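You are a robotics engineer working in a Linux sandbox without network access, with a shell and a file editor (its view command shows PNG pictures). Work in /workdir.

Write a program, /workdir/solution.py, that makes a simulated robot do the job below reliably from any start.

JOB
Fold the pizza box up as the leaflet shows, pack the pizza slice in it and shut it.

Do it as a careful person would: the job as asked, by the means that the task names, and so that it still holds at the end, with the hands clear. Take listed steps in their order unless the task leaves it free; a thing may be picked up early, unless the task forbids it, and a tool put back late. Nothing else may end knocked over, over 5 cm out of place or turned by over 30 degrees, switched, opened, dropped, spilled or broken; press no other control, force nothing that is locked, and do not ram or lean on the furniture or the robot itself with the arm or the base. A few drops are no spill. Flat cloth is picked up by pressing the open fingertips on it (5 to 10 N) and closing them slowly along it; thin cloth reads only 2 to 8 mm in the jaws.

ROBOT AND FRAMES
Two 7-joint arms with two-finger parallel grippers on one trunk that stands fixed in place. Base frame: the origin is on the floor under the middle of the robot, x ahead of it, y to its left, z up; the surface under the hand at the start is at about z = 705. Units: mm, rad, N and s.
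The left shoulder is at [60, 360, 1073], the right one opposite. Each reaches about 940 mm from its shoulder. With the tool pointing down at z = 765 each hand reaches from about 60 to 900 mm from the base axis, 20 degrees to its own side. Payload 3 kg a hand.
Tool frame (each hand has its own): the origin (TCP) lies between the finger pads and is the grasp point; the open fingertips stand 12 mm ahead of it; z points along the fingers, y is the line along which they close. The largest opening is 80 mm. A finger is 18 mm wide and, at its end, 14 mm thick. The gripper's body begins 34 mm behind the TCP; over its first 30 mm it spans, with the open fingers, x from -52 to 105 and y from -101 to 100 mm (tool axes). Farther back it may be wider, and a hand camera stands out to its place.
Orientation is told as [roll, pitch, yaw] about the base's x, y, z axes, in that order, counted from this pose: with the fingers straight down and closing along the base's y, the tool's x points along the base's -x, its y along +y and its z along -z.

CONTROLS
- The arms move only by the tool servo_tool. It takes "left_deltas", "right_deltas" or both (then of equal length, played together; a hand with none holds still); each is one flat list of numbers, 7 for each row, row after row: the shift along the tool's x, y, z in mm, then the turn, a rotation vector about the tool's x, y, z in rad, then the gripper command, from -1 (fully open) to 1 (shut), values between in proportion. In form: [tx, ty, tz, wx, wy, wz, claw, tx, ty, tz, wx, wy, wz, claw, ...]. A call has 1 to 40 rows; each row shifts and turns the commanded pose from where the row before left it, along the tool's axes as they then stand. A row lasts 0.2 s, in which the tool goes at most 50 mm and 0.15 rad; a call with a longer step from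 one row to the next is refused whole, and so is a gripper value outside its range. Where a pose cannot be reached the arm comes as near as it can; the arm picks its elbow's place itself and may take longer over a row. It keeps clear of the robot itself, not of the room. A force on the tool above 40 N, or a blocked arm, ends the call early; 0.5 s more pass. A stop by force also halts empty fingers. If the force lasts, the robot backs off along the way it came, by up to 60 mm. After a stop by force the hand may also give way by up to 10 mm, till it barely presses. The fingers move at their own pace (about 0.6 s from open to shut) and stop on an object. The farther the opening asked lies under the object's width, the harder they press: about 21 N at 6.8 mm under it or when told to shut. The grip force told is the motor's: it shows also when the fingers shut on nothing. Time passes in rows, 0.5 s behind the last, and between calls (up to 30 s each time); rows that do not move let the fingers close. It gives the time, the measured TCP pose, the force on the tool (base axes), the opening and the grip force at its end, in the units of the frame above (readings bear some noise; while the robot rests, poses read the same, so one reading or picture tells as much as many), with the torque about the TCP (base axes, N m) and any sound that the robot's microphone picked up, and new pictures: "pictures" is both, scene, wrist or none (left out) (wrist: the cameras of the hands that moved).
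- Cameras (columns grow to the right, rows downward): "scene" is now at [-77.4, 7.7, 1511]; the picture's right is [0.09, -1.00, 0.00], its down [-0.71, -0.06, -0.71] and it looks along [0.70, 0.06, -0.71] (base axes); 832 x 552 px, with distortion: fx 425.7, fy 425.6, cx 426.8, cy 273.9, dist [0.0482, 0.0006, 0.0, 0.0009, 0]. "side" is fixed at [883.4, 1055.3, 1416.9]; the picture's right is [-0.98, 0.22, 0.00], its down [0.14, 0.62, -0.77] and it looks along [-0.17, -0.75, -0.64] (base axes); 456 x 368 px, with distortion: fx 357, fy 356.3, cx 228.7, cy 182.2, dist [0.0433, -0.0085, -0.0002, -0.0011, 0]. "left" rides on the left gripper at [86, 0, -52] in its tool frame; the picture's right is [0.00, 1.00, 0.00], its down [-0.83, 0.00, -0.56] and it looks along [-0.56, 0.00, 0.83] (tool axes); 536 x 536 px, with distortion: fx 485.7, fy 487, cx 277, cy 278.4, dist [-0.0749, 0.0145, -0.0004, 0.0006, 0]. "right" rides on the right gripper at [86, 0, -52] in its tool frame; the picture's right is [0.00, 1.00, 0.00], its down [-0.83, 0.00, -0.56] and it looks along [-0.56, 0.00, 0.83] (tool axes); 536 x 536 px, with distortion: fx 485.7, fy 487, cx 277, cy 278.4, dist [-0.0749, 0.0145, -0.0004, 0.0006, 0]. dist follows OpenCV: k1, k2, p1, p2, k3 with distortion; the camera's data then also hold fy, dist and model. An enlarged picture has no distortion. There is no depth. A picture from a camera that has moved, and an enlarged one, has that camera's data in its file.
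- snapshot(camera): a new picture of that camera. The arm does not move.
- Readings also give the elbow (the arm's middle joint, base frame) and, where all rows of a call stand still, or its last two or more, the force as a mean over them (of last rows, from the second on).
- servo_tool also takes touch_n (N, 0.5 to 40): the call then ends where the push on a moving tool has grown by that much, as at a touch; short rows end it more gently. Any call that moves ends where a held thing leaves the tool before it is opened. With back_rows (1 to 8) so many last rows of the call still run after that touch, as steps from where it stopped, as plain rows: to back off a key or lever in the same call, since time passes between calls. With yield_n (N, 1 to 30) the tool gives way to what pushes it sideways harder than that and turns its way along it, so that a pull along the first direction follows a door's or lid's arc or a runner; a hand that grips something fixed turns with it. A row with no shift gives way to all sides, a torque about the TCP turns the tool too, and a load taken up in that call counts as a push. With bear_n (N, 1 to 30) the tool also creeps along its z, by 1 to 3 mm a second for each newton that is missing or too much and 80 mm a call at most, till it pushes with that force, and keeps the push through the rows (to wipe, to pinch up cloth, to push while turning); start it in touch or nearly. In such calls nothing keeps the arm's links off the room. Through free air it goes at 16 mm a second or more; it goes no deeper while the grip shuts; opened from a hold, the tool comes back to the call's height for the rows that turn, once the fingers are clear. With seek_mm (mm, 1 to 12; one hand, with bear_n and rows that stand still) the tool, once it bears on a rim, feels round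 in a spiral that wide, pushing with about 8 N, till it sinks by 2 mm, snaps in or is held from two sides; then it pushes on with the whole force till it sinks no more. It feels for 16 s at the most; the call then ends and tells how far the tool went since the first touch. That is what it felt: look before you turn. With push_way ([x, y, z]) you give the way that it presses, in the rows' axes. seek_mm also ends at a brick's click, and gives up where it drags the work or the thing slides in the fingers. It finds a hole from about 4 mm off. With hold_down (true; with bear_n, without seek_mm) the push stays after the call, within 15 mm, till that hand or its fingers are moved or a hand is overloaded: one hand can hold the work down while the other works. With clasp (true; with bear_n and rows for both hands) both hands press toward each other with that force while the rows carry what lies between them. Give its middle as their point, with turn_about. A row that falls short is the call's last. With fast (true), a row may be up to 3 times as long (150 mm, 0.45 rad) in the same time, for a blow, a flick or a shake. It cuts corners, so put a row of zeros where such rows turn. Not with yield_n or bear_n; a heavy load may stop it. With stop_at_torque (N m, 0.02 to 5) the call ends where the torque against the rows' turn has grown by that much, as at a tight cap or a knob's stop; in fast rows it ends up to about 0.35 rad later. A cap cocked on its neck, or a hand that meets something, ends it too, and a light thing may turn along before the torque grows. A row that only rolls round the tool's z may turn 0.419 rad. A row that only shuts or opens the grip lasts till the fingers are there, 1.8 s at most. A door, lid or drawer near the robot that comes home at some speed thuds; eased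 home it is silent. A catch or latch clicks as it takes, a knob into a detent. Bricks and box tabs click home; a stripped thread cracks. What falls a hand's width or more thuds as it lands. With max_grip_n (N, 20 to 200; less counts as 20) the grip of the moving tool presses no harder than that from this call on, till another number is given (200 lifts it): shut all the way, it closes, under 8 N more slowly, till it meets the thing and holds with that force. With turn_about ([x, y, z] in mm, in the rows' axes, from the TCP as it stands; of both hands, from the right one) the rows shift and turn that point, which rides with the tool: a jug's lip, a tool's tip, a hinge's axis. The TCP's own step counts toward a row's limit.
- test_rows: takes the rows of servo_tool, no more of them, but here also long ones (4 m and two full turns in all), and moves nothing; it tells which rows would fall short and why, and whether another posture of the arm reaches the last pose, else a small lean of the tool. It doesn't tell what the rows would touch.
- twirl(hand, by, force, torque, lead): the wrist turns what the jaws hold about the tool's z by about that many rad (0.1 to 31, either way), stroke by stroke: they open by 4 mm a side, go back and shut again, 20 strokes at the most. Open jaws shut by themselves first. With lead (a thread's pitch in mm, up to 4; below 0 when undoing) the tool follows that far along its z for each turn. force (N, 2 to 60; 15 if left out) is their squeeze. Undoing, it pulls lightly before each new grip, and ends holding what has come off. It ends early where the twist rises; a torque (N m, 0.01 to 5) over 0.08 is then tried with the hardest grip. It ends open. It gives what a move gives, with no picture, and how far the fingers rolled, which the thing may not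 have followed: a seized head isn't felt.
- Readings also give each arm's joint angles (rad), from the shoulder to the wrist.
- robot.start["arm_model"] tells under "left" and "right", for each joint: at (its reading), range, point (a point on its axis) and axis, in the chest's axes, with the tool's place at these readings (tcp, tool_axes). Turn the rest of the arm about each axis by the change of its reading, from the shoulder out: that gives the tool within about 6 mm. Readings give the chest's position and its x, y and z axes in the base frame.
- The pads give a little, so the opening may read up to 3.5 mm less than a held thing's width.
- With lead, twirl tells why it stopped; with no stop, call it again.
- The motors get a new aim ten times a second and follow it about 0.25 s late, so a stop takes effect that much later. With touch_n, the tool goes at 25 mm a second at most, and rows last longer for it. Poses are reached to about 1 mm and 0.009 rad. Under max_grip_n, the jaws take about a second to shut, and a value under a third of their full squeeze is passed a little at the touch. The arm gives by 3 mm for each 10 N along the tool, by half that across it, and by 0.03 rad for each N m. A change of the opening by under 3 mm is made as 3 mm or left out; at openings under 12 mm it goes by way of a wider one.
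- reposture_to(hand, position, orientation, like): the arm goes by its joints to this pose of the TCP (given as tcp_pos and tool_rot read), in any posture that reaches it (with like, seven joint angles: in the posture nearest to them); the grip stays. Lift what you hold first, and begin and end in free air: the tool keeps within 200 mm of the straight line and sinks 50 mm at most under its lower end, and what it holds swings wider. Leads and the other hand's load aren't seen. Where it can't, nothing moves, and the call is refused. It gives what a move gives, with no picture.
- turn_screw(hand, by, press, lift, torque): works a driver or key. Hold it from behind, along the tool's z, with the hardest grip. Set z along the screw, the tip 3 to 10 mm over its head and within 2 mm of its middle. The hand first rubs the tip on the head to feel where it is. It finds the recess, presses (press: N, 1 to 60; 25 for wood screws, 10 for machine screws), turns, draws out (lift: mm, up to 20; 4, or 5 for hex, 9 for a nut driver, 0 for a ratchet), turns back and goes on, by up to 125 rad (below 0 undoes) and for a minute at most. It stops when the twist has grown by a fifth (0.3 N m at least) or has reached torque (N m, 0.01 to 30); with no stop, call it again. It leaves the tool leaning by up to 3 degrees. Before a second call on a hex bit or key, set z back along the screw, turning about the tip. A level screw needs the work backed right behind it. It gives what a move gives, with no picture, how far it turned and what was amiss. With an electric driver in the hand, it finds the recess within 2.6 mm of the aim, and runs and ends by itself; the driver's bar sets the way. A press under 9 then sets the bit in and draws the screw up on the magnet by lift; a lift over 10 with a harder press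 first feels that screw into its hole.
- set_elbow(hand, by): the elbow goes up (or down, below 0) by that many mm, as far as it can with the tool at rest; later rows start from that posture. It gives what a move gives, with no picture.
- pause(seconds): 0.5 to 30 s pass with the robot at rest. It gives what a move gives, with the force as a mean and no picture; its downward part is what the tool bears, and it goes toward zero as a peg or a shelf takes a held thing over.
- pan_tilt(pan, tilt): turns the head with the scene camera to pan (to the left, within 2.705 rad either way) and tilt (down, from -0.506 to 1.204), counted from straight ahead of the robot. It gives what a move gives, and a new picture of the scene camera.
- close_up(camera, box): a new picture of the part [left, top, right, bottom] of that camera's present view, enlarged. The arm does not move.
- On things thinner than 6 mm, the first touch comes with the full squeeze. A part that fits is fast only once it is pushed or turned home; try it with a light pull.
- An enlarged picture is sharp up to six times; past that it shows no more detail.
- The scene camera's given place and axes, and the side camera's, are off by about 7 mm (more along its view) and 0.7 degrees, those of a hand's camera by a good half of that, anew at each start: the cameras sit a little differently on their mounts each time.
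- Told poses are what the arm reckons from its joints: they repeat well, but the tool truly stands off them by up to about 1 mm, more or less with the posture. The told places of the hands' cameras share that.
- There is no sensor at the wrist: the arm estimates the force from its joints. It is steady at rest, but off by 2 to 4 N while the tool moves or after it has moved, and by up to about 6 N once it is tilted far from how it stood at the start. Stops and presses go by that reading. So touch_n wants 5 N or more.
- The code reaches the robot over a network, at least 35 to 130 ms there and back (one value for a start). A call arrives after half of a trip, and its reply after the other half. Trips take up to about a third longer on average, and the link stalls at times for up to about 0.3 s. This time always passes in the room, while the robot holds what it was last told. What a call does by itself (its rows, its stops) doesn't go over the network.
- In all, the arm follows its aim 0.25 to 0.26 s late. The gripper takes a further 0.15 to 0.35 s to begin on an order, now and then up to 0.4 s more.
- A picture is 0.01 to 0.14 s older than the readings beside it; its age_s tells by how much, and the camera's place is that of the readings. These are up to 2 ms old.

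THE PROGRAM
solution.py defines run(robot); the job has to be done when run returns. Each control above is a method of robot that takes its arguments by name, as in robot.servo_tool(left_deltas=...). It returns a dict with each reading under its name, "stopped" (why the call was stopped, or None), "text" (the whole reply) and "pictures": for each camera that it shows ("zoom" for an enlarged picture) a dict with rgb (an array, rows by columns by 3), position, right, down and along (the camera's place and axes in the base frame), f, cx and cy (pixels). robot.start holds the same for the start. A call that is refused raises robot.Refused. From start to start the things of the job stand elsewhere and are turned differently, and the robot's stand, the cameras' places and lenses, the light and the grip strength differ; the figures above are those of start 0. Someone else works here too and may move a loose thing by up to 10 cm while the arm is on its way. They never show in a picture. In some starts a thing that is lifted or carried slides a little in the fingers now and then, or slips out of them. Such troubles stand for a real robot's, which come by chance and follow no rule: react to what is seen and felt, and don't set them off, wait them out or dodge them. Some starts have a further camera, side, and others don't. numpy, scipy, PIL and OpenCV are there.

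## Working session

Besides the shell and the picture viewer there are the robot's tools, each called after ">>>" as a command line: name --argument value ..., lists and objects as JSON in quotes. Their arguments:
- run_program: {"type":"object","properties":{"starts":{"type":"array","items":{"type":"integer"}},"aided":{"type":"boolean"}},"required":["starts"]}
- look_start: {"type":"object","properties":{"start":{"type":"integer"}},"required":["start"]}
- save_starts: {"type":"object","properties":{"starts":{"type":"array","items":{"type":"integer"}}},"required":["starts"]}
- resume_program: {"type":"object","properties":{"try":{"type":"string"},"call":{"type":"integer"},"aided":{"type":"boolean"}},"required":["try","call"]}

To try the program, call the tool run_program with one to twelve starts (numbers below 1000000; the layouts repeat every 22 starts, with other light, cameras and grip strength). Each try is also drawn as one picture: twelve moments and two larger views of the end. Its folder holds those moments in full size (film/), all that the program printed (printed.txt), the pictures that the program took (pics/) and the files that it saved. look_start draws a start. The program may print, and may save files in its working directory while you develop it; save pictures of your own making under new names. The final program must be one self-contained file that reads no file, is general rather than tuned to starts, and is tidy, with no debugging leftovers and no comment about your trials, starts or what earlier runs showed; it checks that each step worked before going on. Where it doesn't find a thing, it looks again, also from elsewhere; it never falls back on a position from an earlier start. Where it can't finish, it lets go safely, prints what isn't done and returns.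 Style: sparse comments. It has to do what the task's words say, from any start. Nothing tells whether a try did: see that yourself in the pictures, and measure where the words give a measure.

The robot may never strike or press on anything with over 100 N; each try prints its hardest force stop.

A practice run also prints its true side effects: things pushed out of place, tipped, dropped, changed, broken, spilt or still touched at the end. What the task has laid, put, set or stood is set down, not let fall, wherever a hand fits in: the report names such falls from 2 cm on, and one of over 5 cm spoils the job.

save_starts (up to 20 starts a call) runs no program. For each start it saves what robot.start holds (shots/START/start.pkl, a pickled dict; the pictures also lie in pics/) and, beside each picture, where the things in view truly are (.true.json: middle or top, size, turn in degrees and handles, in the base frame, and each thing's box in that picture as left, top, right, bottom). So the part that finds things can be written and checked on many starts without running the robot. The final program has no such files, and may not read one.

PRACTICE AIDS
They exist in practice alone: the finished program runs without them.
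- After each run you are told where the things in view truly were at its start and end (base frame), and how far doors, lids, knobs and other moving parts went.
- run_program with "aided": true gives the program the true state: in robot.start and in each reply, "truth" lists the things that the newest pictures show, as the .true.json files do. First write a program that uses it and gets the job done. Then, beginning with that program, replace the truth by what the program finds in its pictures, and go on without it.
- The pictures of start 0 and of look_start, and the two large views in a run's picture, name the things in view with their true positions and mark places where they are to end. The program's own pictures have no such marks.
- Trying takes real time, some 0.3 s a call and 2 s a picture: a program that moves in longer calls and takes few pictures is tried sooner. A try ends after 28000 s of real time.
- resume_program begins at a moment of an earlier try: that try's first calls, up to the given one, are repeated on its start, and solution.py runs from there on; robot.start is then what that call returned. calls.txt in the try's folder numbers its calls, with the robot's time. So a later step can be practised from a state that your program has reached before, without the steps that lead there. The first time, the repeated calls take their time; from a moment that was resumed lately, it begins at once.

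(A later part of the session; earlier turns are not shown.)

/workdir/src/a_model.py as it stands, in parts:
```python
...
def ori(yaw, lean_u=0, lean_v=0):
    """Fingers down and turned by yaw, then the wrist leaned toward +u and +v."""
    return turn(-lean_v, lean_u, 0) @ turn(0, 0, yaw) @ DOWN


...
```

>>> run_program --starts '[44,47,50,56,61,64]' --aided true

```text
start 44: the program ran to its end; ended at 531 s after 201 calls; force stops 0; side effects: none; picture: runs/049_start44/film.png
truly, at the start (base frame, mm): pizza box middle [685.0, 222.0, 706.0], turned 1.0 degrees; pizza slice middle [682.0, -125.0, 726.0], turned -88.0 degrees; pizza box inside top [685.0, 224.0, 708.0], turned 1.0 degrees; pizza plate middle [687.0, -125.0, 714.0], turned -88.0 degrees; pizza box left side middle [579.0, 221.0, 706.0], turned to -0.0 degrees (shut 90.0, open 0.0); pizza box left back ear middle [578.0, 321.0, 706.0], turned to 0.0 degrees (shut 90.0, open 0.0); pizza box left front ear middle [581.0, 120.0, 706.0], turned to -0.0 degrees (shut 90.0, open 0.0); pizza box left lid wing middle [588.0, 426.0, 706.0], turned to 0.0 degrees (shut 90.0, open 0.0); pizza box inner wall middle [688.0, 53.0, 706.0], turned to -0.0 degrees (shut 90.0, open 0.0); pizza box back wall middle [684.0, 326.0, 706.0], turned to -0.0 degrees (shut 90.0, open 0.0); pizza box wall top middle [687.0, 85.0, 706.0], turned to -0.0 degrees (shut 90.0, open 0.0); pizza box front wall middle [687.0, 118.0, 706.0], turned to -0.0 degrees (shut 90.0, open 0.0); pizza box lid middle [682.0, 424.0, 706.0], turned to 0.0 degrees (shut 90.0, open 0.0); coffee mill crank middle [840.0, -487.0, 903.0], turned to 0.0 degrees (shut 0.0, open 360.0); coffee mill drawer middle [818.0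, -420.0, 737.0], slid to 0.0 (shut 0.0, open 75.0); coffee mill middle [840.0, -420.0, 788.0], turned -90.0 degrees
truly, at the end (base frame, mm): pizza box middle [570.0, 187.0, 707.0], turned 1.0 degrees; pizza slice middle [682.0, -125.0, 726.0], turned -88.0 degrees; pizza box inside top [570.0, 189.0, 708.0], turned 1.0 degrees; pizza box left back ear middle [520.0, 262.0, 737.0], turned to 81.0 degrees (shut 90.0, open 0.0); pizza box right back ear middle [618.0, 263.0, 738.0], turned to 80.7 degrees (shut 90.0, open 0.0); pizza box lid middle [567.0, 390.0, 706.0], turned to 0.1 degrees (shut 90.0, open 0.0); pizza box back wall middle [568.0, 291.0, 707.0], turned to -0.1 degrees (shut 90.0, open 0.0); pizza box left lid wing middle [472.0, 391.0, 707.0], turned to 0.1 degrees (shut 90.0, open 0.0); pizza box right lid wing middle [661.0, 394.0, 707.0], turned to 0.1 degrees (shut 90.0, open 0.0); pizza box lid flap middle [565.0, 483.0, 707.0], turned to 0.3 degrees (shut 90.0, open 0.0); pizza box inner wall middle [572.0, 50.0, 773.0], turned to 27.8 degrees (shut 90.0, open 0.0); pizza box left side middle [492.0, 186.0, 736.0], turned to 87.5 degrees (shut 90.0, open 0.0); pizza box right side middle [648.0, 189.0, 736.0], turned to 86.6 degrees (shut 90.0, open 0.0); pizza box left front ear middle [523.0, 114.0, 737.0], turned to 86.4 degrees (shut 90.0, open 0.0); pizza box wall top middle [572.0, 62.0, 743.0], turned to 7.7 degrees (shut 90.0, open 0.0); pizza box right front ear middle [620.0, 115.0, 738.0], turned to 85.8 degrees (shut 90.0, open 0.0)
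truly, parts that move: pizza box left side turns from 90 (shut) to 0 (open) degrees: -0 at the start, -1.8 to 151.4 on the way, 87.5 at the end; pizza box left back ear turns from 90 (shut) to 0 (open) degrees: 0 at the start, -39.9 to 137.5 on the way, 81 at the end; pizza box left front ear turns from 90 (shut) to 0 (open) degrees: -0 at the start, -39.5 to 145.8 on the way, 86.4 at the end; pizza box left lid wing turns from 90 (shut) to 0 (open) degrees: 0 at the start, 0 to 0.1 on the way, 0.1 at the end; pizza box inner wall turns from 90 (shut) to 0 (open) degrees: -0 at the start, -0 to 53.5 on the way, 27.8 at the end; pizza box back wall turns from 90 (shut) to 0 (open) degrees: -0 at the start, -1 to 0.9 on the way, -0.1 at the end; pizza box wall top turns from 90 (shut) to 0 (open) degrees: -0 at the start, -0.2 to 19.4 on the way, 7.7 at the end; pizza box front wall turns from 90 (shut) to 0 (open) degrees: -0 at the start, -3.1 to 65.1 on the way, 35.1 at the end
[0] edge 480 plate [ 683. -130.] [687.0, -125.0, 714.0] [1]  (5.4,3.5,-0.4 q1.0)  (5.5,3.4,-0.3 q1.0) cal -0.4,0.7,-0.2 at [567. 185.   1.] [2] near=29/30 (-1.6,1.0,0.1 q1.0) near=88/89 (-1.7,1.2,-0.4 q0.9) [3] far=29/29 (-1.2,1.3,-0.6 q0.9) far=50/88 (-1.8,2.2,-0.2 q0.7) [4] [5] [6] [7] [8]  (-2.2,-0.2,0.2 q0.7) top=29/30 (-2.1,0.7,-0.1 q0.8) top=14/33 (-1.8,1.0,-0.5 q0.4)   the panel has stayed at 33 degrees
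top=12/33 (-2.4,2.0,-0.7 q0.4) [8] top=12/34 (-3.0,2.3,-0.2 q0.4)   the panel has stayed at 34 degrees
top=10/34 (-3.1,0.0,-0.6 q0.4) [8] top=12/35 (-2.2,1.2,-0.3 q0.4)   the panel has stayed at 35 degrees
top=12/35 (-2.6,2.3,-0.7 q0.4) [8] top=12/36 (-1.3,2.0,-0.5 q0.4)   the panel has stayed at 36 degrees
Not done: the front wall; the inner wall; moving the tray to where both hands reach; the near wing; the far wing; the flap; the back wall; packing the slice; shutting the lid

start 47: the program ran to its end; ended at 816 s after 316 calls; force stops 0; side effects: none; picture: runs/049_start47/film.png
truly, at the start (base frame, mm): pizza box middle [635.0, 185.0, 706.0], turned -18.0 degrees; pizza slice middle [632.0, -128.0, 726.0], turned -89.0 degrees; pizza box inside top [636.0, 186.0, 708.0], turned -18.0 degrees; pizza plate middle [637.0, -128.0, 714.0], turned -89.0 degrees; pizza box left side middle [534.0, 217.0, 706.0], turned to -0.0 degrees (shut 90.0, open 0.0); pizza box left back ear middle [565.0, 312.0, 706.0], turned to 0.0 degrees (shut 90.0, open 0.0); pizza box left front ear middle [504.0, 121.0, 706.0], turned to -0.0 degrees (shut 90.0, open 0.0); pizza box inner wall middle [584.0, 23.0, 706.0], turned to -0.0 degrees (shut 90.0, open 0.0); pizza box back wall middle [667.0, 283.0, 706.0], turned to -0.0 degrees (shut 90.0, open 0.0); pizza box left lid wing middle [608.0, 409.0, 706.0], turned to 0.0 degrees (shut 90.0, open 0.0); pizza box wall top middle [594.0, 54.0, 706.0], turned to -0.0 degrees (shut 90.0, open 0.0); pizza box front wall middle [604.0, 86.0, 706.0], turned to -0.0 degrees (shut 90.0, open 0.0); pizza box lid middle [697.0, 377.0, 706.0], turned to 0.0 degrees (shut 90.0, open 0.0); pizza box right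 front ear middle [706.0, 57.0, 706.0], turned to -0.0 degrees (shut 90.0, open 0.0); coffee mill crank middle [790.0, -487.0, 903.0], turned to 0.0 degrees (shut 0.0, open 360.0); pizza box right side middle [736.0, 152.0, 706.0], turned to -0.0 degrees (shut 90.0, open 0.0)
truly, at the end (base frame, mm): pizza box middle [577.0, 99.0, 706.0], turned 5.0 degrees; pizza box wall top middle [583.0, 28.0, 765.0], turned to 91.2 degrees (shut 90.0, open 0.0); pizza box front wall middle [583.0, 25.0, 736.0], turned to 89.5 degrees (shut 90.0, open 0.0); pizza box inner wall middle [583.0, 32.0, 736.0], turned to 88.1 degrees (shut 90.0, open 0.0); pizza plate middle [637.0, -128.0, 714.0], turned -89.0 degrees; pizza box back wall middle [571.0, 174.0, 736.0], turned to 88.9 degrees (shut 90.0, open 0.0); pizza box lid middle [577.0, 105.0, 762.0], turned to 93.7 degrees (shut 90.0, open 0.0); pizza box right lid wing middle [646.0, 109.0, 740.0], turned to 97.2 degrees (shut 90.0, open 0.0); pizza box left lid wing middle [506.0, 97.0, 740.0], turned to 92.4 degrees (shut 90.0, open 0.0); pizza box left side middle [501.0, 93.0, 736.0], turned to 89.6 degrees (shut 90.0, open 0.0); pizza box right side middle [654.0, 105.0, 736.0], turned to 89.6 degrees (shut 90.0, open 0.0); coffee mill middle [790.0, -420.0, 788.0], turned -90.0 degrees; coffee mill drawer middle [768.0, -420.0, 737.0], slid to 0.0 (shut 0.0, open 75.0); coffee mill crank middle [790.0, -487.0, 903.0], turned to 0.0 degrees (shut 0.0, open 360.0)
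truly, parts that move: pizza box left side turns from 90 (shut) to 0 (open) degrees: -0 at the start, -0.3 to 152.8 on the way, 89.6 at the end; pizza box left back ear turns from 90 (shut) to 0 (open) degrees: 0 at the start, -45.2 to 137.9 on the way, 89.5 at the end; pizza box left front ear turns from 90 (shut) to 0 (open) degrees: -0 at the start, -44.9 to 145.1 on the way, 89.6 at the end; pizza box inner wall turns from 90 (shut) to 0 (open) degrees: -0 at the start, -5.3 to 100.1 on the way, 88.1 at the end; pizza box back wall turns from 90 (shut) to 0 (open) degrees: -0 at the start, -2.4 to 90.4 on the way, 88.9 at the end; pizza box left lid wing turns from 90 (shut) to 0 (open) degrees: 0 at the start, 0 to 163.1 on the way, 92.4 at the end; pizza box wall top turns from 90 (shut) to 0 (open) degrees: -0 at the start, -0.2 to 121.7 on the way, 91.2 at the end; pizza box front wall turns from 90 (shut) to 0 (open) degrees: -0 at the start, -2.2 to 90.5 on the way, 89.5 at the end
[0] edge 431 plate [ 635. -129.] [637.0, -128.0, 714.0] [1]  (0.2,3.4,0.3 q1.0)  (-0.4,3.4,0.1 q1.0) cal -0.8,1.5,0.1 at [538. 199.  -4.] [2] near=29/30 (-0.6,1.7,0.3 q1.0) near=88/90 (-0.7,1.4,0.1 q0.9) [3] far=29/29 (-0.1,0.8,-0.1 q0.9) far=84/88 (-0.9,0.8,0.0 q0.8) [4] [5] [6] [7] [8]  (-2.6,1.8,0.3 q1.0) top=29/26 (-2.2,0.1,0.2 q1.0) top=84/73 (-2.4,2.1,0.5 q0.8) [9] [10]  (-0.7,1.4,0.1 q0.9)  (-0.5,3.0,0.0 q0.9) [11] near_wing=27/25 (-0.7,2.8,-0.0 q1.0) near_wing=96/97 (-0.2,3.4,0.1 q1.0) [12] far_wing=29/30 (0.0,3.0,0.1 q1.0) far_wing=96/98 (-0.2,3.0,0.1 q0.9) [13] flap=29/33 (-3.6,1.8,-0.3 q1.0) flap=67/67 (-2.9,2.8,-0.0 q1.0) [14] back=17/19 (-2.3,2.6,0.1 q0.9) back=36/35 (-2.3,2.0,0.1 q0.9) [15]  (-1.6,0.7,0.4 q1.0)  (-1.7,0.7,0.3 q0.9) [16] lid=88/94 (-0.5,1.4,-0.4 q0.7) The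 box is folded, packed and shut.

start 50: the program ran to its end; ended at 555 s after 205 calls; force stops 0; side effects: none; picture: runs/049_start50/film.png
truly, at the start (base frame, mm): pizza box middle [727.0, 214.0, 706.0], turned 19.0 degrees; pizza slice middle [752.0, -138.0, 726.0], turned -75.0 degrees; pizza box inside top [727.0, 216.0, 708.0], turned 19.0 degrees; pizza box left back ear middle [594.0, 274.0, 706.0], turned to 0.0 degrees (shut 90.0, open 0.0); pizza box left lid wing middle [571.0, 377.0, 706.0], turned to 0.0 degrees (shut 90.0, open 0.0); pizza box left side middle [627.0, 179.0, 706.0], turned to -0.0 degrees (shut 90.0, open 0.0); pizza box back wall middle [693.0, 312.0, 706.0], turned to -0.0 degrees (shut 90.0, open 0.0); pizza box lid middle [661.0, 405.0, 706.0], turned to 0.0 degrees (shut 90.0, open 0.0); pizza box lid flap middle [630.0, 493.0, 706.0], turned to 0.0 degrees (shut 90.0, open 0.0); pizza box left front ear middle [660.0, 85.0, 706.0], turned to -0.0 degrees (shut 90.0, open 0.0); pizza box right lid wing middle [749.0, 439.0, 706.0], turned to 0.0 degrees (shut 90.0, open 0.0); pizza plate middle [756.0, -137.0, 714.0], turned -75.0 degrees; pizza box right back ear middle [795.0, 343.0, 706.0], turned to 0.0 degrees (shut 90.0, open 0.0); pizza box front wall middle [761.0, 116.0, 706.0], turned to -0.0 degrees (shut 90.0, open 0.0); pizza box right side middle [828.0, 249.0, 706.0], turned to -0.0 degrees (shut 90.0, open 0.0); pizza box wall top middle [772.0, 85.0, 706.0], turned to -0.0 degrees (shut 90.0, open 0.0)
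truly, at the end (base frame, mm): pizza box middle [612.0, 158.0, 707.0], turned 2.0 degrees; pizza slice middle [752.0, -138.0, 726.0], turned -75.0 degrees; pizza box inside top [612.0, 160.0, 708.0], turned 2.0 degrees; pizza box right back ear middle [659.0, 235.0, 738.0], turned to 81.2 degrees (shut 90.0, open 0.0); pizza box left back ear middle [561.0, 232.0, 738.0], turned to 81.3 degrees (shut 90.0, open 0.0); pizza box lid middle [606.0, 360.0, 706.0], turned to 0.1 degrees (shut 90.0, open 0.0); pizza box back wall middle [609.0, 262.0, 707.0], turned to -0.1 degrees (shut 90.0, open 0.0); pizza box right lid wing middle [701.0, 366.0, 707.0], turned to 0.1 degrees (shut 90.0, open 0.0); pizza box left lid wing middle [512.0, 361.0, 707.0], turned to 0.1 degrees (shut 90.0, open 0.0); pizza box lid flap middle [604.0, 454.0, 707.0], turned to 0.0 degrees (shut 90.0, open 0.0); pizza box right side middle [690.0, 160.0, 736.0], turned to 86.4 degrees (shut 90.0, open 0.0); pizza box left side middle [534.0, 156.0, 736.0], turned to 86.3 degrees (shut 90.0, open 0.0); pizza box inner wall middle [616.0, 19.0, 770.0], turned to 30.6 degrees (shut 90.0, open 0.0); pizza box left front ear middle [565.0, 84.0, 738.0], turned to 85.7 degrees (shut 90.0, open 0.0); pizza box wall top middle [615.0, 31.0, 740.0], turned to 8.3 degrees (shut 90.0, open 0.0); pizza box right front ear middle [663.0, 86.0, 738.0], turned to 85.4 degrees (shut 90.0, open 0.0)
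truly, parts that move: pizza box left back ear turns from 90 (shut) to 0 (open) degrees: 0 at the start, -50 to 137.9 on the way, 81.3 at the end; pizza box left lid wing turns from 90 (shut) to 0 (open) degrees: 0 at the start, 0 to 0.1 on the way, 0.1 at the end; pizza box left side turns from 90 (shut) to 0 (open) degrees: -0 at the start, -1.3 to 154.2 on the way, 86.3 at the end; pizza box back wall turns from 90 (shut) to 0 (open) degrees: -0 at the start, -4.9 to 0.4 on the way, -0.1 at the end; pizza box lid turns from 90 (shut) to 0 (open) degrees: 0 at the start, 0 to 3.5 on the way, 0.1 at the end; pizza box lid flap turns from 90 (shut) to 0 (open) degrees: 0 at the start, 0 to 0 on the way, 0 at the end; pizza box left front ear turns from 90 (shut) to 0 (open) degrees: -0 at the start, -49.6 to 144.6 on the way, 85.7 at the end; pizza box right lid wing turns from 90 (shut) to 0 (open) degrees: 0 at the start, 0 to 0.1 on the way, 0.1 at the end
[0] edge 523 plate [ 752. -133.] [756.0, -137.0, 714.0] [1]  (-0.1,0.8,-0.0 q1.0)  (-0.7,1.1,-0.2 q1.0) cal -0.1,0.5,-0.1 at [609. 156.   1.] [2] near=29/30 (0.3,-0.0,0.1 q0.9) near=88/90 (0.0,-0.4,-0.1 q0.9) [3] far=29/29 (0.3,-0.3,-0.3 q0.9) far=78/89 (-0.1,-0.7,-0.2 q0.8) [4] [5] [6] [7] [8]  (-1.7,0.4,0.0 q1.0) top=29/30 (-1.6,0.9,-0.2 q1.0) top=64/34 (-1.7,0.9,0.2 q0.7)   the panel has stayed at 34 degrees
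top=36/34 (-1.8,17.8,0.3 q0.7) [8] top=70/38 (-1.0,1.3,0.1 q0.7)   the panel has stayed at 38 degrees
top=40/38 (-1.6,25.4,-0.0 q0.7) [8] top=72/39 (-1.7,1.4,0.1 q0.7)   the panel has stayed at 39 degrees
top=40/39 (-2.2,26.9,0.1 q0.7) [8] top=72/39 (-1.5,2.0,0.1 q0.7)   the panel has stayed at 39 degrees
Not done: the front wall; the inner wall; moving the tray to where both hands reach; the near wing; the far wing; the flap; the back wall; packing the slice; shutting the lid

start 56: the program ran to its end; ended at 513 s after 187 calls; force stops 1, the hardest at 41 N; side effects: none; picture: runs/049_start56/film.png
truly, at the start (base frame, mm): pizza box middle [601.0, 223.0, 706.0], turned 26.0 degrees; pizza slice middle [560.0, -74.0, 726.0], turned -89.0 degrees; pizza box inside top [601.0, 225.0, 708.0], turned 26.0 degrees; pizza plate middle [565.0, -74.0, 714.0], turned -89.0 degrees; pizza box back wall middle [557.0, 317.0, 706.0], turned to -0.0 degrees (shut 90.0, open 0.0); pizza box right back ear middle [654.0, 359.0, 706.0], turned to 0.0 degrees (shut 90.0, open 0.0); pizza box right lid wing middle [598.0, 449.0, 706.0], turned to 0.0 degrees (shut 90.0, open 0.0); pizza box lid middle [514.0, 406.0, 706.0], turned to 0.0 degrees (shut 90.0, open 0.0); pizza box right side middle [697.0, 269.0, 706.0], turned to -0.0 degrees (shut 90.0, open 0.0); pizza box left lid wing middle [428.0, 368.0, 706.0], turned to 0.0 degrees (shut 90.0, open 0.0); pizza box lid flap middle [474.0, 490.0, 706.0], turned to 0.0 degrees (shut 90.0, open 0.0); pizza box left back ear middle [463.0, 268.0, 706.0], turned to 0.0 degrees (shut 90.0, open 0.0); coffee mill middle [740.0, -370.0, 788.0], turned -90.0 degrees; coffee mill drawer middle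 [718.0, -370.0, 737.0], slid to 0.0 (shut 0.0, open 75.0); pizza box left side middle [506.0, 177.0, 706.0], turned to -0.0 degrees (shut 90.0, open 0.0); pizza box inner wall middle [675.0, 71.0, 706.0], turned to -0.0 degrees (shut 90.0, open 0.0)
truly, at the end (base frame, mm): pizza box middle [534.0, 291.0, 707.0], turned -5.0 degrees; pizza slice middle [560.0, -74.0, 726.0], turned -89.0 degrees; pizza box inside top [534.0, 293.0, 708.0], turned -5.0 degrees; pizza box left back ear middle [492.0, 370.0, 738.0], turned to 80.8 degrees (shut 90.0, open 0.0); pizza box right back ear middle [590.0, 361.0, 738.0], turned to 80.7 degrees (shut 90.0, open 0.0); pizza box lid middle [553.0, 492.0, 706.0], turned to 0.0 degrees (shut 90.0, open 0.0); pizza box back wall middle [543.0, 394.0, 707.0], turned to -0.0 degrees (shut 90.0, open 0.0); pizza box left lid wing middle [459.0, 504.0, 707.0], turned to 0.8 degrees (shut 90.0, open 0.0); pizza box right lid wing middle [647.0, 487.0, 707.0], turned to 0.5 degrees (shut 90.0, open 0.0); pizza box lid flap middle [561.0, 586.0, 707.0], turned to 0.2 degrees (shut 90.0, open 0.0); pizza box inner wall middle [522.0, 156.0, 773.0], turned to 19.1 degrees (shut 90.0, open 0.0); pizza box left side middle [456.0, 298.0, 736.0], turned to 86.8 degrees (shut 90.0, open 0.0); pizza box right side middle [612.0, 284.0, 736.0], turned to 86.0 degrees (shut 90.0, open 0.0); pizza box left front ear middle [479.0, 223.0, 738.0], turned to 86.3 degrees (shut 90.0, open 0.0); pizza box wall top middle [523.0, 166.0, 743.0], turned to 20.0 degrees (shut 90.0, open 0.0); pizza box right front ear middle [576.0, 213.0, 738.0], turned to 85.2 degrees (shut 90.0, open 0.0)
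truly, parts that move: pizza box back wall turns from 90 (shut) to 0 (open) degrees: -0 at the start, -3.4 to 0.7 on the way, -0 at the end; pizza box right back ear turns from 90 (shut) to 0 (open) degrees: 0 at the start, -28 to 137.4 on the way, 80.7 at the end; pizza box right lid wing turns from 90 (shut) to 0 (open) degrees: 0 at the start, 0 to 0.5 on the way, 0.5 at the end; pizza box lid turns from 90 (shut) to 0 (open) degrees: 0 at the start, -0.4 to 2.4 on the way, 0 at the end; pizza box right side turns from 90 (shut) to 0 (open) degrees: -0 at the start, -0 to 148.5 on the way, 86 at the end; pizza box left lid wing turns from 90 (shut) to 0 (open) degrees: 0 at the start, 0 to 0.8 on the way, 0.8 at the end; pizza box lid flap turns from 90 (shut) to 0 (open) degrees: 0 at the start, 0 to 0.2 on the way, 0.2 at the end; pizza box left back ear turns from 90 (shut) to 0 (open) degrees: 0 at the start, -47 to 137.8 on the way, 80.8 at the end
[0] edge 389 plate [569. -74.] [565.0, -74.0, 714.0] [1]  (-1.2,-1.8,-0.2 q0.8)  (-2.8,-1.4,-0.6 q0.9) cal 0.3,0.7,0.3 at [528. 244.  -6.] [2] near=29/28 (-0.1,0.3,0.5 q1.0) near=88/90 (0.0,0.6,0.2 q0.9) [3] far=29/27 (0.6,0.6,-0.1 q0.9) far=86/88 (0.4,0.4,0.3 q0.9) [4] [5] [6] [7] [8]  (-0.9,1.1,0.5 q1.0) top=29/28 (-0.8,-0.6,0.4 q1.0) top=62/34 (-1.1,-2.1,0.9 q0.7)   the panel has stayed at 34 degrees
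top=56/34 (-0.9,1.5,0.7 q0.8) [8]   stopped in row 30 (left hand): the force on the tool passed its limit at 41 N (the readings are from after the stop); the commanded pose is now the measured one
top=36/39 (-2.0,25.6,0.9 q0.7) [8] top=70/39 (-0.7,1.8,0.2 q0.7)   the panel has stayed at 39 degrees
top=70/39 (-1.0,2.1,0.3 q0.7) [8] top=74/39 (-0.7,2.2,0.1 q0.7)   the panel has stayed at 39 degrees
Not done: the front wall; the inner wall; moving the tray to where both hands reach; the near wing; the far wing; the flap; the back wall; packing the slice; shutting the lid

start 61: the program ran to its end; ended at 911 s after 363 calls; force stops 1, the hardest at 49 N; side effects: none; picture: runs/049_start61/film.png
truly, at the start (base frame, mm): pizza box middle [729.0, 169.0, 706.0], turned -17.0 degrees; pizza slice middle [769.0, -116.0, 726.0], turned -97.0 degrees; pizza box inside top [730.0, 171.0, 708.0], turned -17.0 degrees; pizza box left back ear middle [658.0, 297.0, 706.0], turned to 0.0 degrees (shut 90.0, open 0.0); pizza box left side middle [628.0, 201.0, 706.0], turned to -0.0 degrees (shut 90.0, open 0.0); pizza box left lid wing middle [701.0, 394.0, 706.0], turned to 0.0 degrees (shut 90.0, open 0.0); pizza box left front ear middle [598.0, 106.0, 706.0], turned to -0.0 degrees (shut 90.0, open 0.0); pizza box inner wall middle [678.0, 8.0, 706.0], turned to -0.0 degrees (shut 90.0, open 0.0); pizza box back wall middle [760.0, 268.0, 706.0], turned to -0.0 degrees (shut 90.0, open 0.0); pizza box wall top middle [688.0, 39.0, 706.0], turned to -0.0 degrees (shut 90.0, open 0.0); pizza plate middle [774.0, -117.0, 714.0], turned -97.0 degrees; pizza box lid middle [790.0, 362.0, 706.0], turned to 0.0 degrees (shut 90.0, open 0.0);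 pizza box front wall middle [698.0, 70.0, 706.0], turned to -0.0 degrees (shut 90.0, open 0.0); pizza box lid flap middle [818.0, 452.0, 706.0], turned to 0.0 degrees (shut 90.0, open 0.0); pizza box right front ear middle [800.0, 42.0, 706.0], turned to -0.0 degrees (shut 90.0, open 0.0); pizza box right back ear middle [860.0, 233.0, 706.0], turned to 0.0 degrees (shut 90.0, open 0.0)
truly, at the end (base frame, mm): pizza box middle [631.0, 78.0, 706.0], turned 4.0 degrees; pizza slice middle [769.0, -116.0, 726.0], turned -97.0 degrees; pizza box inside top [631.0, 80.0, 708.0], turned 4.0 degrees; pizza box wall top middle [636.0, 8.0, 766.0], turned to 89.9 degrees (shut 90.0, open 0.0); pizza box right side middle [708.0, 84.0, 736.0], turned to 89.2 degrees (shut 90.0, open 0.0); pizza box inner wall middle [636.0, 11.0, 736.0], turned to 89.4 degrees (shut 90.0, open 0.0); pizza box front wall middle [636.0, 4.0, 736.0], turned to 89.5 degrees (shut 90.0, open 0.0); pizza box right back ear middle [673.0, 158.0, 736.0], turned to 79.8 degrees (shut 90.0, open 0.0); pizza box lid flap middle [613.0, 331.0, 807.0], turned to 53.7 degrees (shut 90.0, open 0.0); pizza box left side middle [554.0, 73.0, 736.0], turned to 89.2 degrees (shut 90.0, open 0.0); pizza box left lid wing middle [547.0, 256.0, 768.0], turned to 92.1 degrees (shut 90.0, open 0.0); pizza plate middle [774.0, -117.0, 714.0], turned -97.0 degrees; pizza box left back ear middle [578.0, 150.0, 736.0], turned to 81.4 degrees (shut 90.0, open 0.0); pizza box lid middle [617.0, 270.0, 747.0], turned to 26.8 degrees (shut 90.0, open 0.0); pizza box back wall middle [624.0, 182.0, 709.0], turned to 4.4 degrees (shut 90.0, open 0.0); pizza box right lid wing middle [687.0, 267.0, 767.0], turned to 97.9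 degrees (shut 90.0, open 0.0)
truly, parts that move: pizza box left back ear turns from 90 (shut) to 0 (open) degrees: 0 at the start, -40.1 to 137.8 on the way, 81.4 at the end; pizza box left side turns from 90 (shut) to 0 (open) degrees: -0 at the start, -1.1 to 151.5 on the way, 89.2 at the end; pizza box left lid wing turns from 90 (shut) to 0 (open) degrees: 0 at the start, -0.1 to 164.3 on the way, 92.1 at the end; pizza box left front ear turns from 90 (shut) to 0 (open) degrees: -0 at the start, -39.7 to 145.1 on the way, 89.6 at the end; pizza box inner wall turns from 90 (shut) to 0 (open) degrees: -0 at the start, -1.1 to 106.3 on the way, 89.4 at the end; pizza box back wall turns from 90 (shut) to 0 (open) degrees: -0 at the start, -2.6 to 31.6 on the way, 4.4 at the end; pizza box wall top turns from 90 (shut) to 0 (open) degrees: -0 at the start, -0.2 to 126.7 on the way, 89.9 at the end; pizza box lid turns from 90 (shut) to 0 (open) degrees: 0 at the start, -0.1 to 71.4 on the way, 26.8 at the end
[0] edge 529 plate [ 768. -114.] [774.0, -117.0, 714.0] [1]  (-7.5,4.7,-0.5 q0.9)  (-7.1,7.1,-0.4 q1.0) cal -0.3,0.6,0.0 at [618. 152.  -3.] [2] near=29/30 (-1.2,1.8,0.2 q0.9) near=88/89 (-0.6,1.2,-0.2 q0.9) [3] far=29/29 (-0.4,0.9,-0.4 q0.9) far=78/88 (-0.9,3.7,-0.0 q0.7) [4] [5] [6] [7] [8]  (-3.4,0.2,0.3 q1.0) top=29/27 (-2.3,-0.7,0.0 q1.0) top=84/77 (-2.4,-1.1,0.4 q0.8)   stopped in row 5 (right hand): the force on the tool passed its limit at 49 N (the readings are from after the stop); the commanded pose is now the measured one
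top=74/69 (-2.2,1.3,0.2 q0.9) [8] top=84/85 (-2.6,0.5,0.2 q0.8) [9] [10]  (-0.6,1.0,-0.1 q0.8)  (-2.1,3.0,-0.3 q0.9) [11] near_wing=29/30 (-1.6,2.4,-0.3 q1.0) near_wing=96/98 (-0.8,2.6,-0.2 q1.0) [12] far_wing=29/30 (-0.6,2.4,-0.2 q1.0) far_wing=96/98 (-0.7,3.1,-0.2 q1.0) [13] flap=29/31 (-4.3,1.1,-0.5 q1.0) flap=69/67 (-3.2,0.2,-0.1 q1.0) [14] back=15/14 (-2.1,-1.2,-0.4 q0.9) back=18/20 (-2.5,0.0,-0.5 q0.8)   the panel has stayed at 18 degrees
back=18/20 (-2.3,0.4,-0.2 q0.8) [14] back=14/12 (-2.7,0.3,-0.0 q0.9)   the panel has stayed at 14 degrees
back=14/18 (-2.3,-0.0,-0.2 q0.9) [14] back=14/12 (-1.9,0.5,-0.2 q0.9)   the panel has stayed at 14 degrees
back=14/18 (-2.3,0.1,-0.1 q0.9) [14] back=14/12 (-2.3,0.3,-0.1 q0.9)   the panel has stayed at 14 degrees
Not done: the back wall; packing the slice; shutting the lid

start 64: the program ran to its end; ended at 882 s after 349 calls; force stops 0; side effects: none; picture: runs/049_start64/film.png
truly, at the start (base frame, mm): pizza box middle [629.0, 32.0, 706.0], turned -13.0 degrees; pizza slice middle [638.0, -280.0, 726.0], turned -95.0 degrees; pizza box inside top [630.0, 33.0, 708.0], turned -13.0 degrees; pizza plate middle [643.0, -280.0, 714.0], turned -95.0 degrees; pizza box back wall middle [652.0, 133.0, 706.0], turned to -0.0 degrees (shut 90.0, open 0.0); pizza box inner wall middle [592.0, -133.0, 706.0], turned to -0.0 degrees (shut 90.0, open 0.0); pizza box left back ear middle [548.0, 153.0, 706.0], turned to 0.0 degrees (shut 90.0, open 0.0); pizza box lid middle [674.0, 229.0, 706.0], turned to 0.0 degrees (shut 90.0, open 0.0); pizza box left side middle [526.0, 55.0, 706.0], turned to -0.0 degrees (shut 90.0, open 0.0); pizza box wall top middle [599.0, -102.0, 706.0], turned to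 -0.0 degrees (shut 90.0, open 0.0); pizza box left lid wing middle [583.0, 253.0, 706.0], turned to 0.0 degrees (shut 90.0, open 0.0); pizza box right back ear middle [755.0, 106.0, 706.0], turned to 0.0 degrees (shut 90.0, open 0.0); pizza box right side middle [733.0, 8.0, 706.0], turned to -0.0 degrees (shut 90.0, open 0.0); pizza box front wall middle [606.0, -69.0, 706.0], turned to -0.0 degrees (shut 90.0, open 0.0); pizza box right lid wing middle [767.0, 212.0, 706.0], turned to 0.0 degrees (shut 90.0, open 0.0); pizza box left front ear middle [504.0, -43.0, 706.0], turned to -0.0 degrees (shut 90.0, open 0.0)
truly, at the end (base frame, mm): pizza box middle [587.0, 77.0, 706.0], turned 4.0 degrees; pizza slice middle [638.0, -280.0, 726.0], turned -95.0 degrees; pizza box inside top [587.0, 78.0, 708.0], turned 4.0 degrees; pizza box wall top middle [592.0, 6.0, 766.0], turned to 90.1 degrees (shut 90.0, open 0.0); pizza box right side middle [663.0, 82.0, 736.0], turned to 89.2 degrees (shut 90.0, open 0.0); pizza box inner wall middle [591.0, 10.0, 736.0], turned to 89.2 degrees (shut 90.0, open 0.0); pizza box front wall middle [592.0, 2.0, 736.0], turned to 89.5 degrees (shut 90.0, open 0.0); pizza box right back ear middle [629.0, 155.0, 736.0], turned to 80.8 degrees (shut 90.0, open 0.0); pizza box lid flap middle [569.0, 331.0, 804.0], turned to 55.7 degrees (shut 90.0, open 0.0); pizza box left lid wing middle [503.0, 257.0, 767.0], turned to 92.6 degrees (shut 90.0, open 0.0); pizza box left side middle [510.0, 71.0, 736.0], turned to 89.2 degrees (shut 90.0, open 0.0); pizza box left back ear middle [534.0, 148.0, 736.0], turned to 81.0 degrees (shut 90.0, open 0.0); pizza box lid middle [573.0, 269.0, 746.0], turned to 23.8 degrees (shut 90.0,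 open 0.0); pizza box back wall middle [580.0, 180.0, 709.0], turned to 5.4 degrees (shut 90.0, open 0.0); pizza box right lid wing middle [642.0, 266.0, 767.0], turned to 99.5 degrees (shut 90.0, open 0.0); pizza plate middle [643.0, -280.0, 714.0], turned -95.0 degrees
truly, parts that move: pizza box back wall turns from 90 (shut) to 0 (open) degrees: -0 at the start, -3.7 to 33.7 on the way, 5.4 at the end; pizza box inner wall turns from 90 (shut) to 0 (open) degrees: -0 at the start, -4.6 to 104.3 on the way, 89.2 at the end; pizza box left back ear turns from 90 (shut) to 0 (open) degrees: 0 at the start, -45.5 to 137 on the way, 81 at the end; pizza box lid turns from 90 (shut) to 0 (open) degrees: 0 at the start, 0 to 64.5 on the way, 23.8 at the end; pizza box left side turns from 90 (shut) to 0 (open) degrees: -0 at the start, -0 to 152.9 on the way, 89.2 at the end; pizza box wall top turns from 90 (shut) to 0 (open) degrees: -0 at the start, -0.2 to 121.1 on the way, 90.1 at the end; pizza box left lid wing turns from 90 (shut) to 0 (open) degrees: 0 at the start, 0 to 165.7 on the way, 92.6 at the end; pizza box right back ear turns from 90 (shut) to 0 (open) degrees: 0 at the start, -32.9 to 136.6 on the way, 80.8 at the end
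[0] edge 430 plate [ 641. -285.] [643.0, -280.0, 714.0] [1]  (-3.0,-1.6,-0.6 q1.0)  (-4.1,-0.9,-0.5 q1.0) cal 0.2,0.1,-0.1 at [557. 172.  -0.] [2] near=29/30 (0.1,-0.1,0.1 q1.0) near=88/90 (0.7,-0.1,-0.2 q0.9) [3] far=29/29 (1.3,0.1,-0.8 q0.8) far=86/88 (0.3,0.5,-0.1 q0.9) [4] [5] [6] [7] [8]  (-0.8,-1.6,0.1 q1.0) top=29/25 (-1.0,-2.0,-0.1 q1.0) top=84/73 (-0.9,-2.4,0.1 q0.8) [9] [10]  (-0.0,0.0,-0.2 q0.9)  (-0.4,1.5,-0.3 q1.0) [11] near_wing=29/31 (-1.1,1.2,-0.5 q1.0) near_wing=96/99 (-0.7,1.4,-0.3 q1.0) [12] far_wing=29/30 (-0.5,1.8,-0.3 q1.0) far_wing=96/100 (-0.8,1.5,-0.2 q1.0) [13] flap=29/34 (-3.4,0.1,-0.9 q1.0) flap=69/69 (-1.6,0.4,-0.4 q1.0) [14] back=15/16 (-1.2,-0.5,-0.3 q0.9) back=14/18 (-1.3,0.7,-0.3 q0.8)   the panel has stayed at 14 degrees
back=14/18 (-1.3,0.9,-0.2 q0.8) [14] back=14/17 (-1.5,1.1,-0.3 q0.9)   the panel has stayed at 14 degrees
back=14/17 (-1.1,0.8,-0.4 q0.9) [14] back=12/17 (-1.2,1.6,-0.2 q0.8)   the panel has stayed at 12 degrees
back=14/17 (-1.2,1.3,-0.2 q0.9) [14] back=12/16 (-0.8,1.5,-0.2 q0.8)   the panel has stayed at 12 degrees
Not done: the back wall; packing the slice; shutting the lid
```

```bash
cd /workdir
for s in 61 64 47; do echo == $s; awk '/STEP 14/{n++} n==1' runs/049_start$s/trace.txt | grep  "hoist\|raise_back<" | grep -v "repo\|swing\|pinch" | cut -d' ' -f1,4,7,9,11- | sed 's/@.*//;s/\(near\|far\)_back=[0-9]* //g' | cut -c1-150; done; grep -B2 -A1 "stopped" runs/049_start61/trace.txt | cut -c1-170
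```

```text
== 61
294 hoist_lid<raise_back -73.3,120.4,128.4 -1.3,4.7,-1.3 2.9 near_wing=88 lid=39 back=24 
295 pause<hoist_lid 
296 hoist_lid<raise_back -69.2,187.0,78.9 1.3,-5.3,1.1 2.9 near_wing=92 lid=19 back=8 
297 let_go<hoist_lid -70.5,187.9,128.4 -0.4,-0.7,-1.9 29.8 lid=14 
301 raise_back<g 85.7,159.4,165.0 1.5,0.3,-1.7 79.8 lid=53 back=22 
302 raise_back<g 85.4,77.5,181.3 1.2,1.3,0.5 79.8 flap=70 lid=71 
304 raise_back<g 85.8,277.6,100.1 2.0,-2.2,1.3 79.8 flap=67 lid=29 
== 64
279 hoist_lid<raise_back -71.6,120.3,128.7 -1.9,4.9,-0.4 2.9 near_wing=89 lid=36 back=27 
280 pause<hoist_lid back=34 
281 hoist_lid<raise_back -68.3,186.7,79.8 1.2,-3.5,1.1 2.9 near_wing=92 lid=17 back=12 
282 let_go<hoist_lid -69.2,188.2,128.8 1.8,1.3,-1.7 30.0 lid=12 
286 raise_back<g 86.8,159.8,165.1 0.9,4.1,-2.9 79.7 lid=54 back=24 
287 raise_back<g 87.1,78.6,182.9 -1.4,1.9,-3.3 79.7 flap=76 lid=64 back=26 
289 raise_back<g 85.9,279.1,101.1 -0.5,-1.7,-0.5 79.7 flap=69 lid=24 back=6 
== 47
259 hoist_lid<raise_back -70.8,118.8,128.1 1.5,-1.5,-0.2 2.9 near_wing=89 lid=19 back=45 
260 pause<hoist_lid
261 hoist_lid<raise_back -68.3,187.1,78.6 2.0,-4.9,-0.6 2.9 near_wing=92 lid=11 back=17 
262 let_go<hoist_lid -68.6,188.0,128.4 -0.0,-0.3,0.7 29.8 lid=9 
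266 raise_back<g 87.1,156.6,166.4 -0.3,0.8,-0.4 80.0 lid=33 back=43 
267 raise_back<g 87.3,75.6,182.8 1.3,0.3,0.7 80.0 lid=34 back=68 
269 raise_back<g 87.6,276.5,101.8 0.1,0.3,0.3 80.0 lid=15 back=31 
  SEE top=84/77 (-2.4,-1.1,0.4 q0.8)
151 374.2 serv swing<pinch r tip -0.8,-149.2,96.8 F 0.0,-1.6,-1.9 g 39.4 @619.6,159.9,-1.1 
152 376.2 serv pinch<raise_front r tip 3.1,-148.9,57.8 F -0.1,-4.9,-0.7 g 11.8 inner=10 top=54 near_back=81 front=0 @622.6,176.9,-1.1 !stopped in row 5 (right hand): the 
153 376.9 serv free_hands<recover r tip 1.0,-141.3,61.5 F 0.2,-1.6,-1.1 g 24.8 top=60 front=7 @622.3,175.9,-1.2 
```

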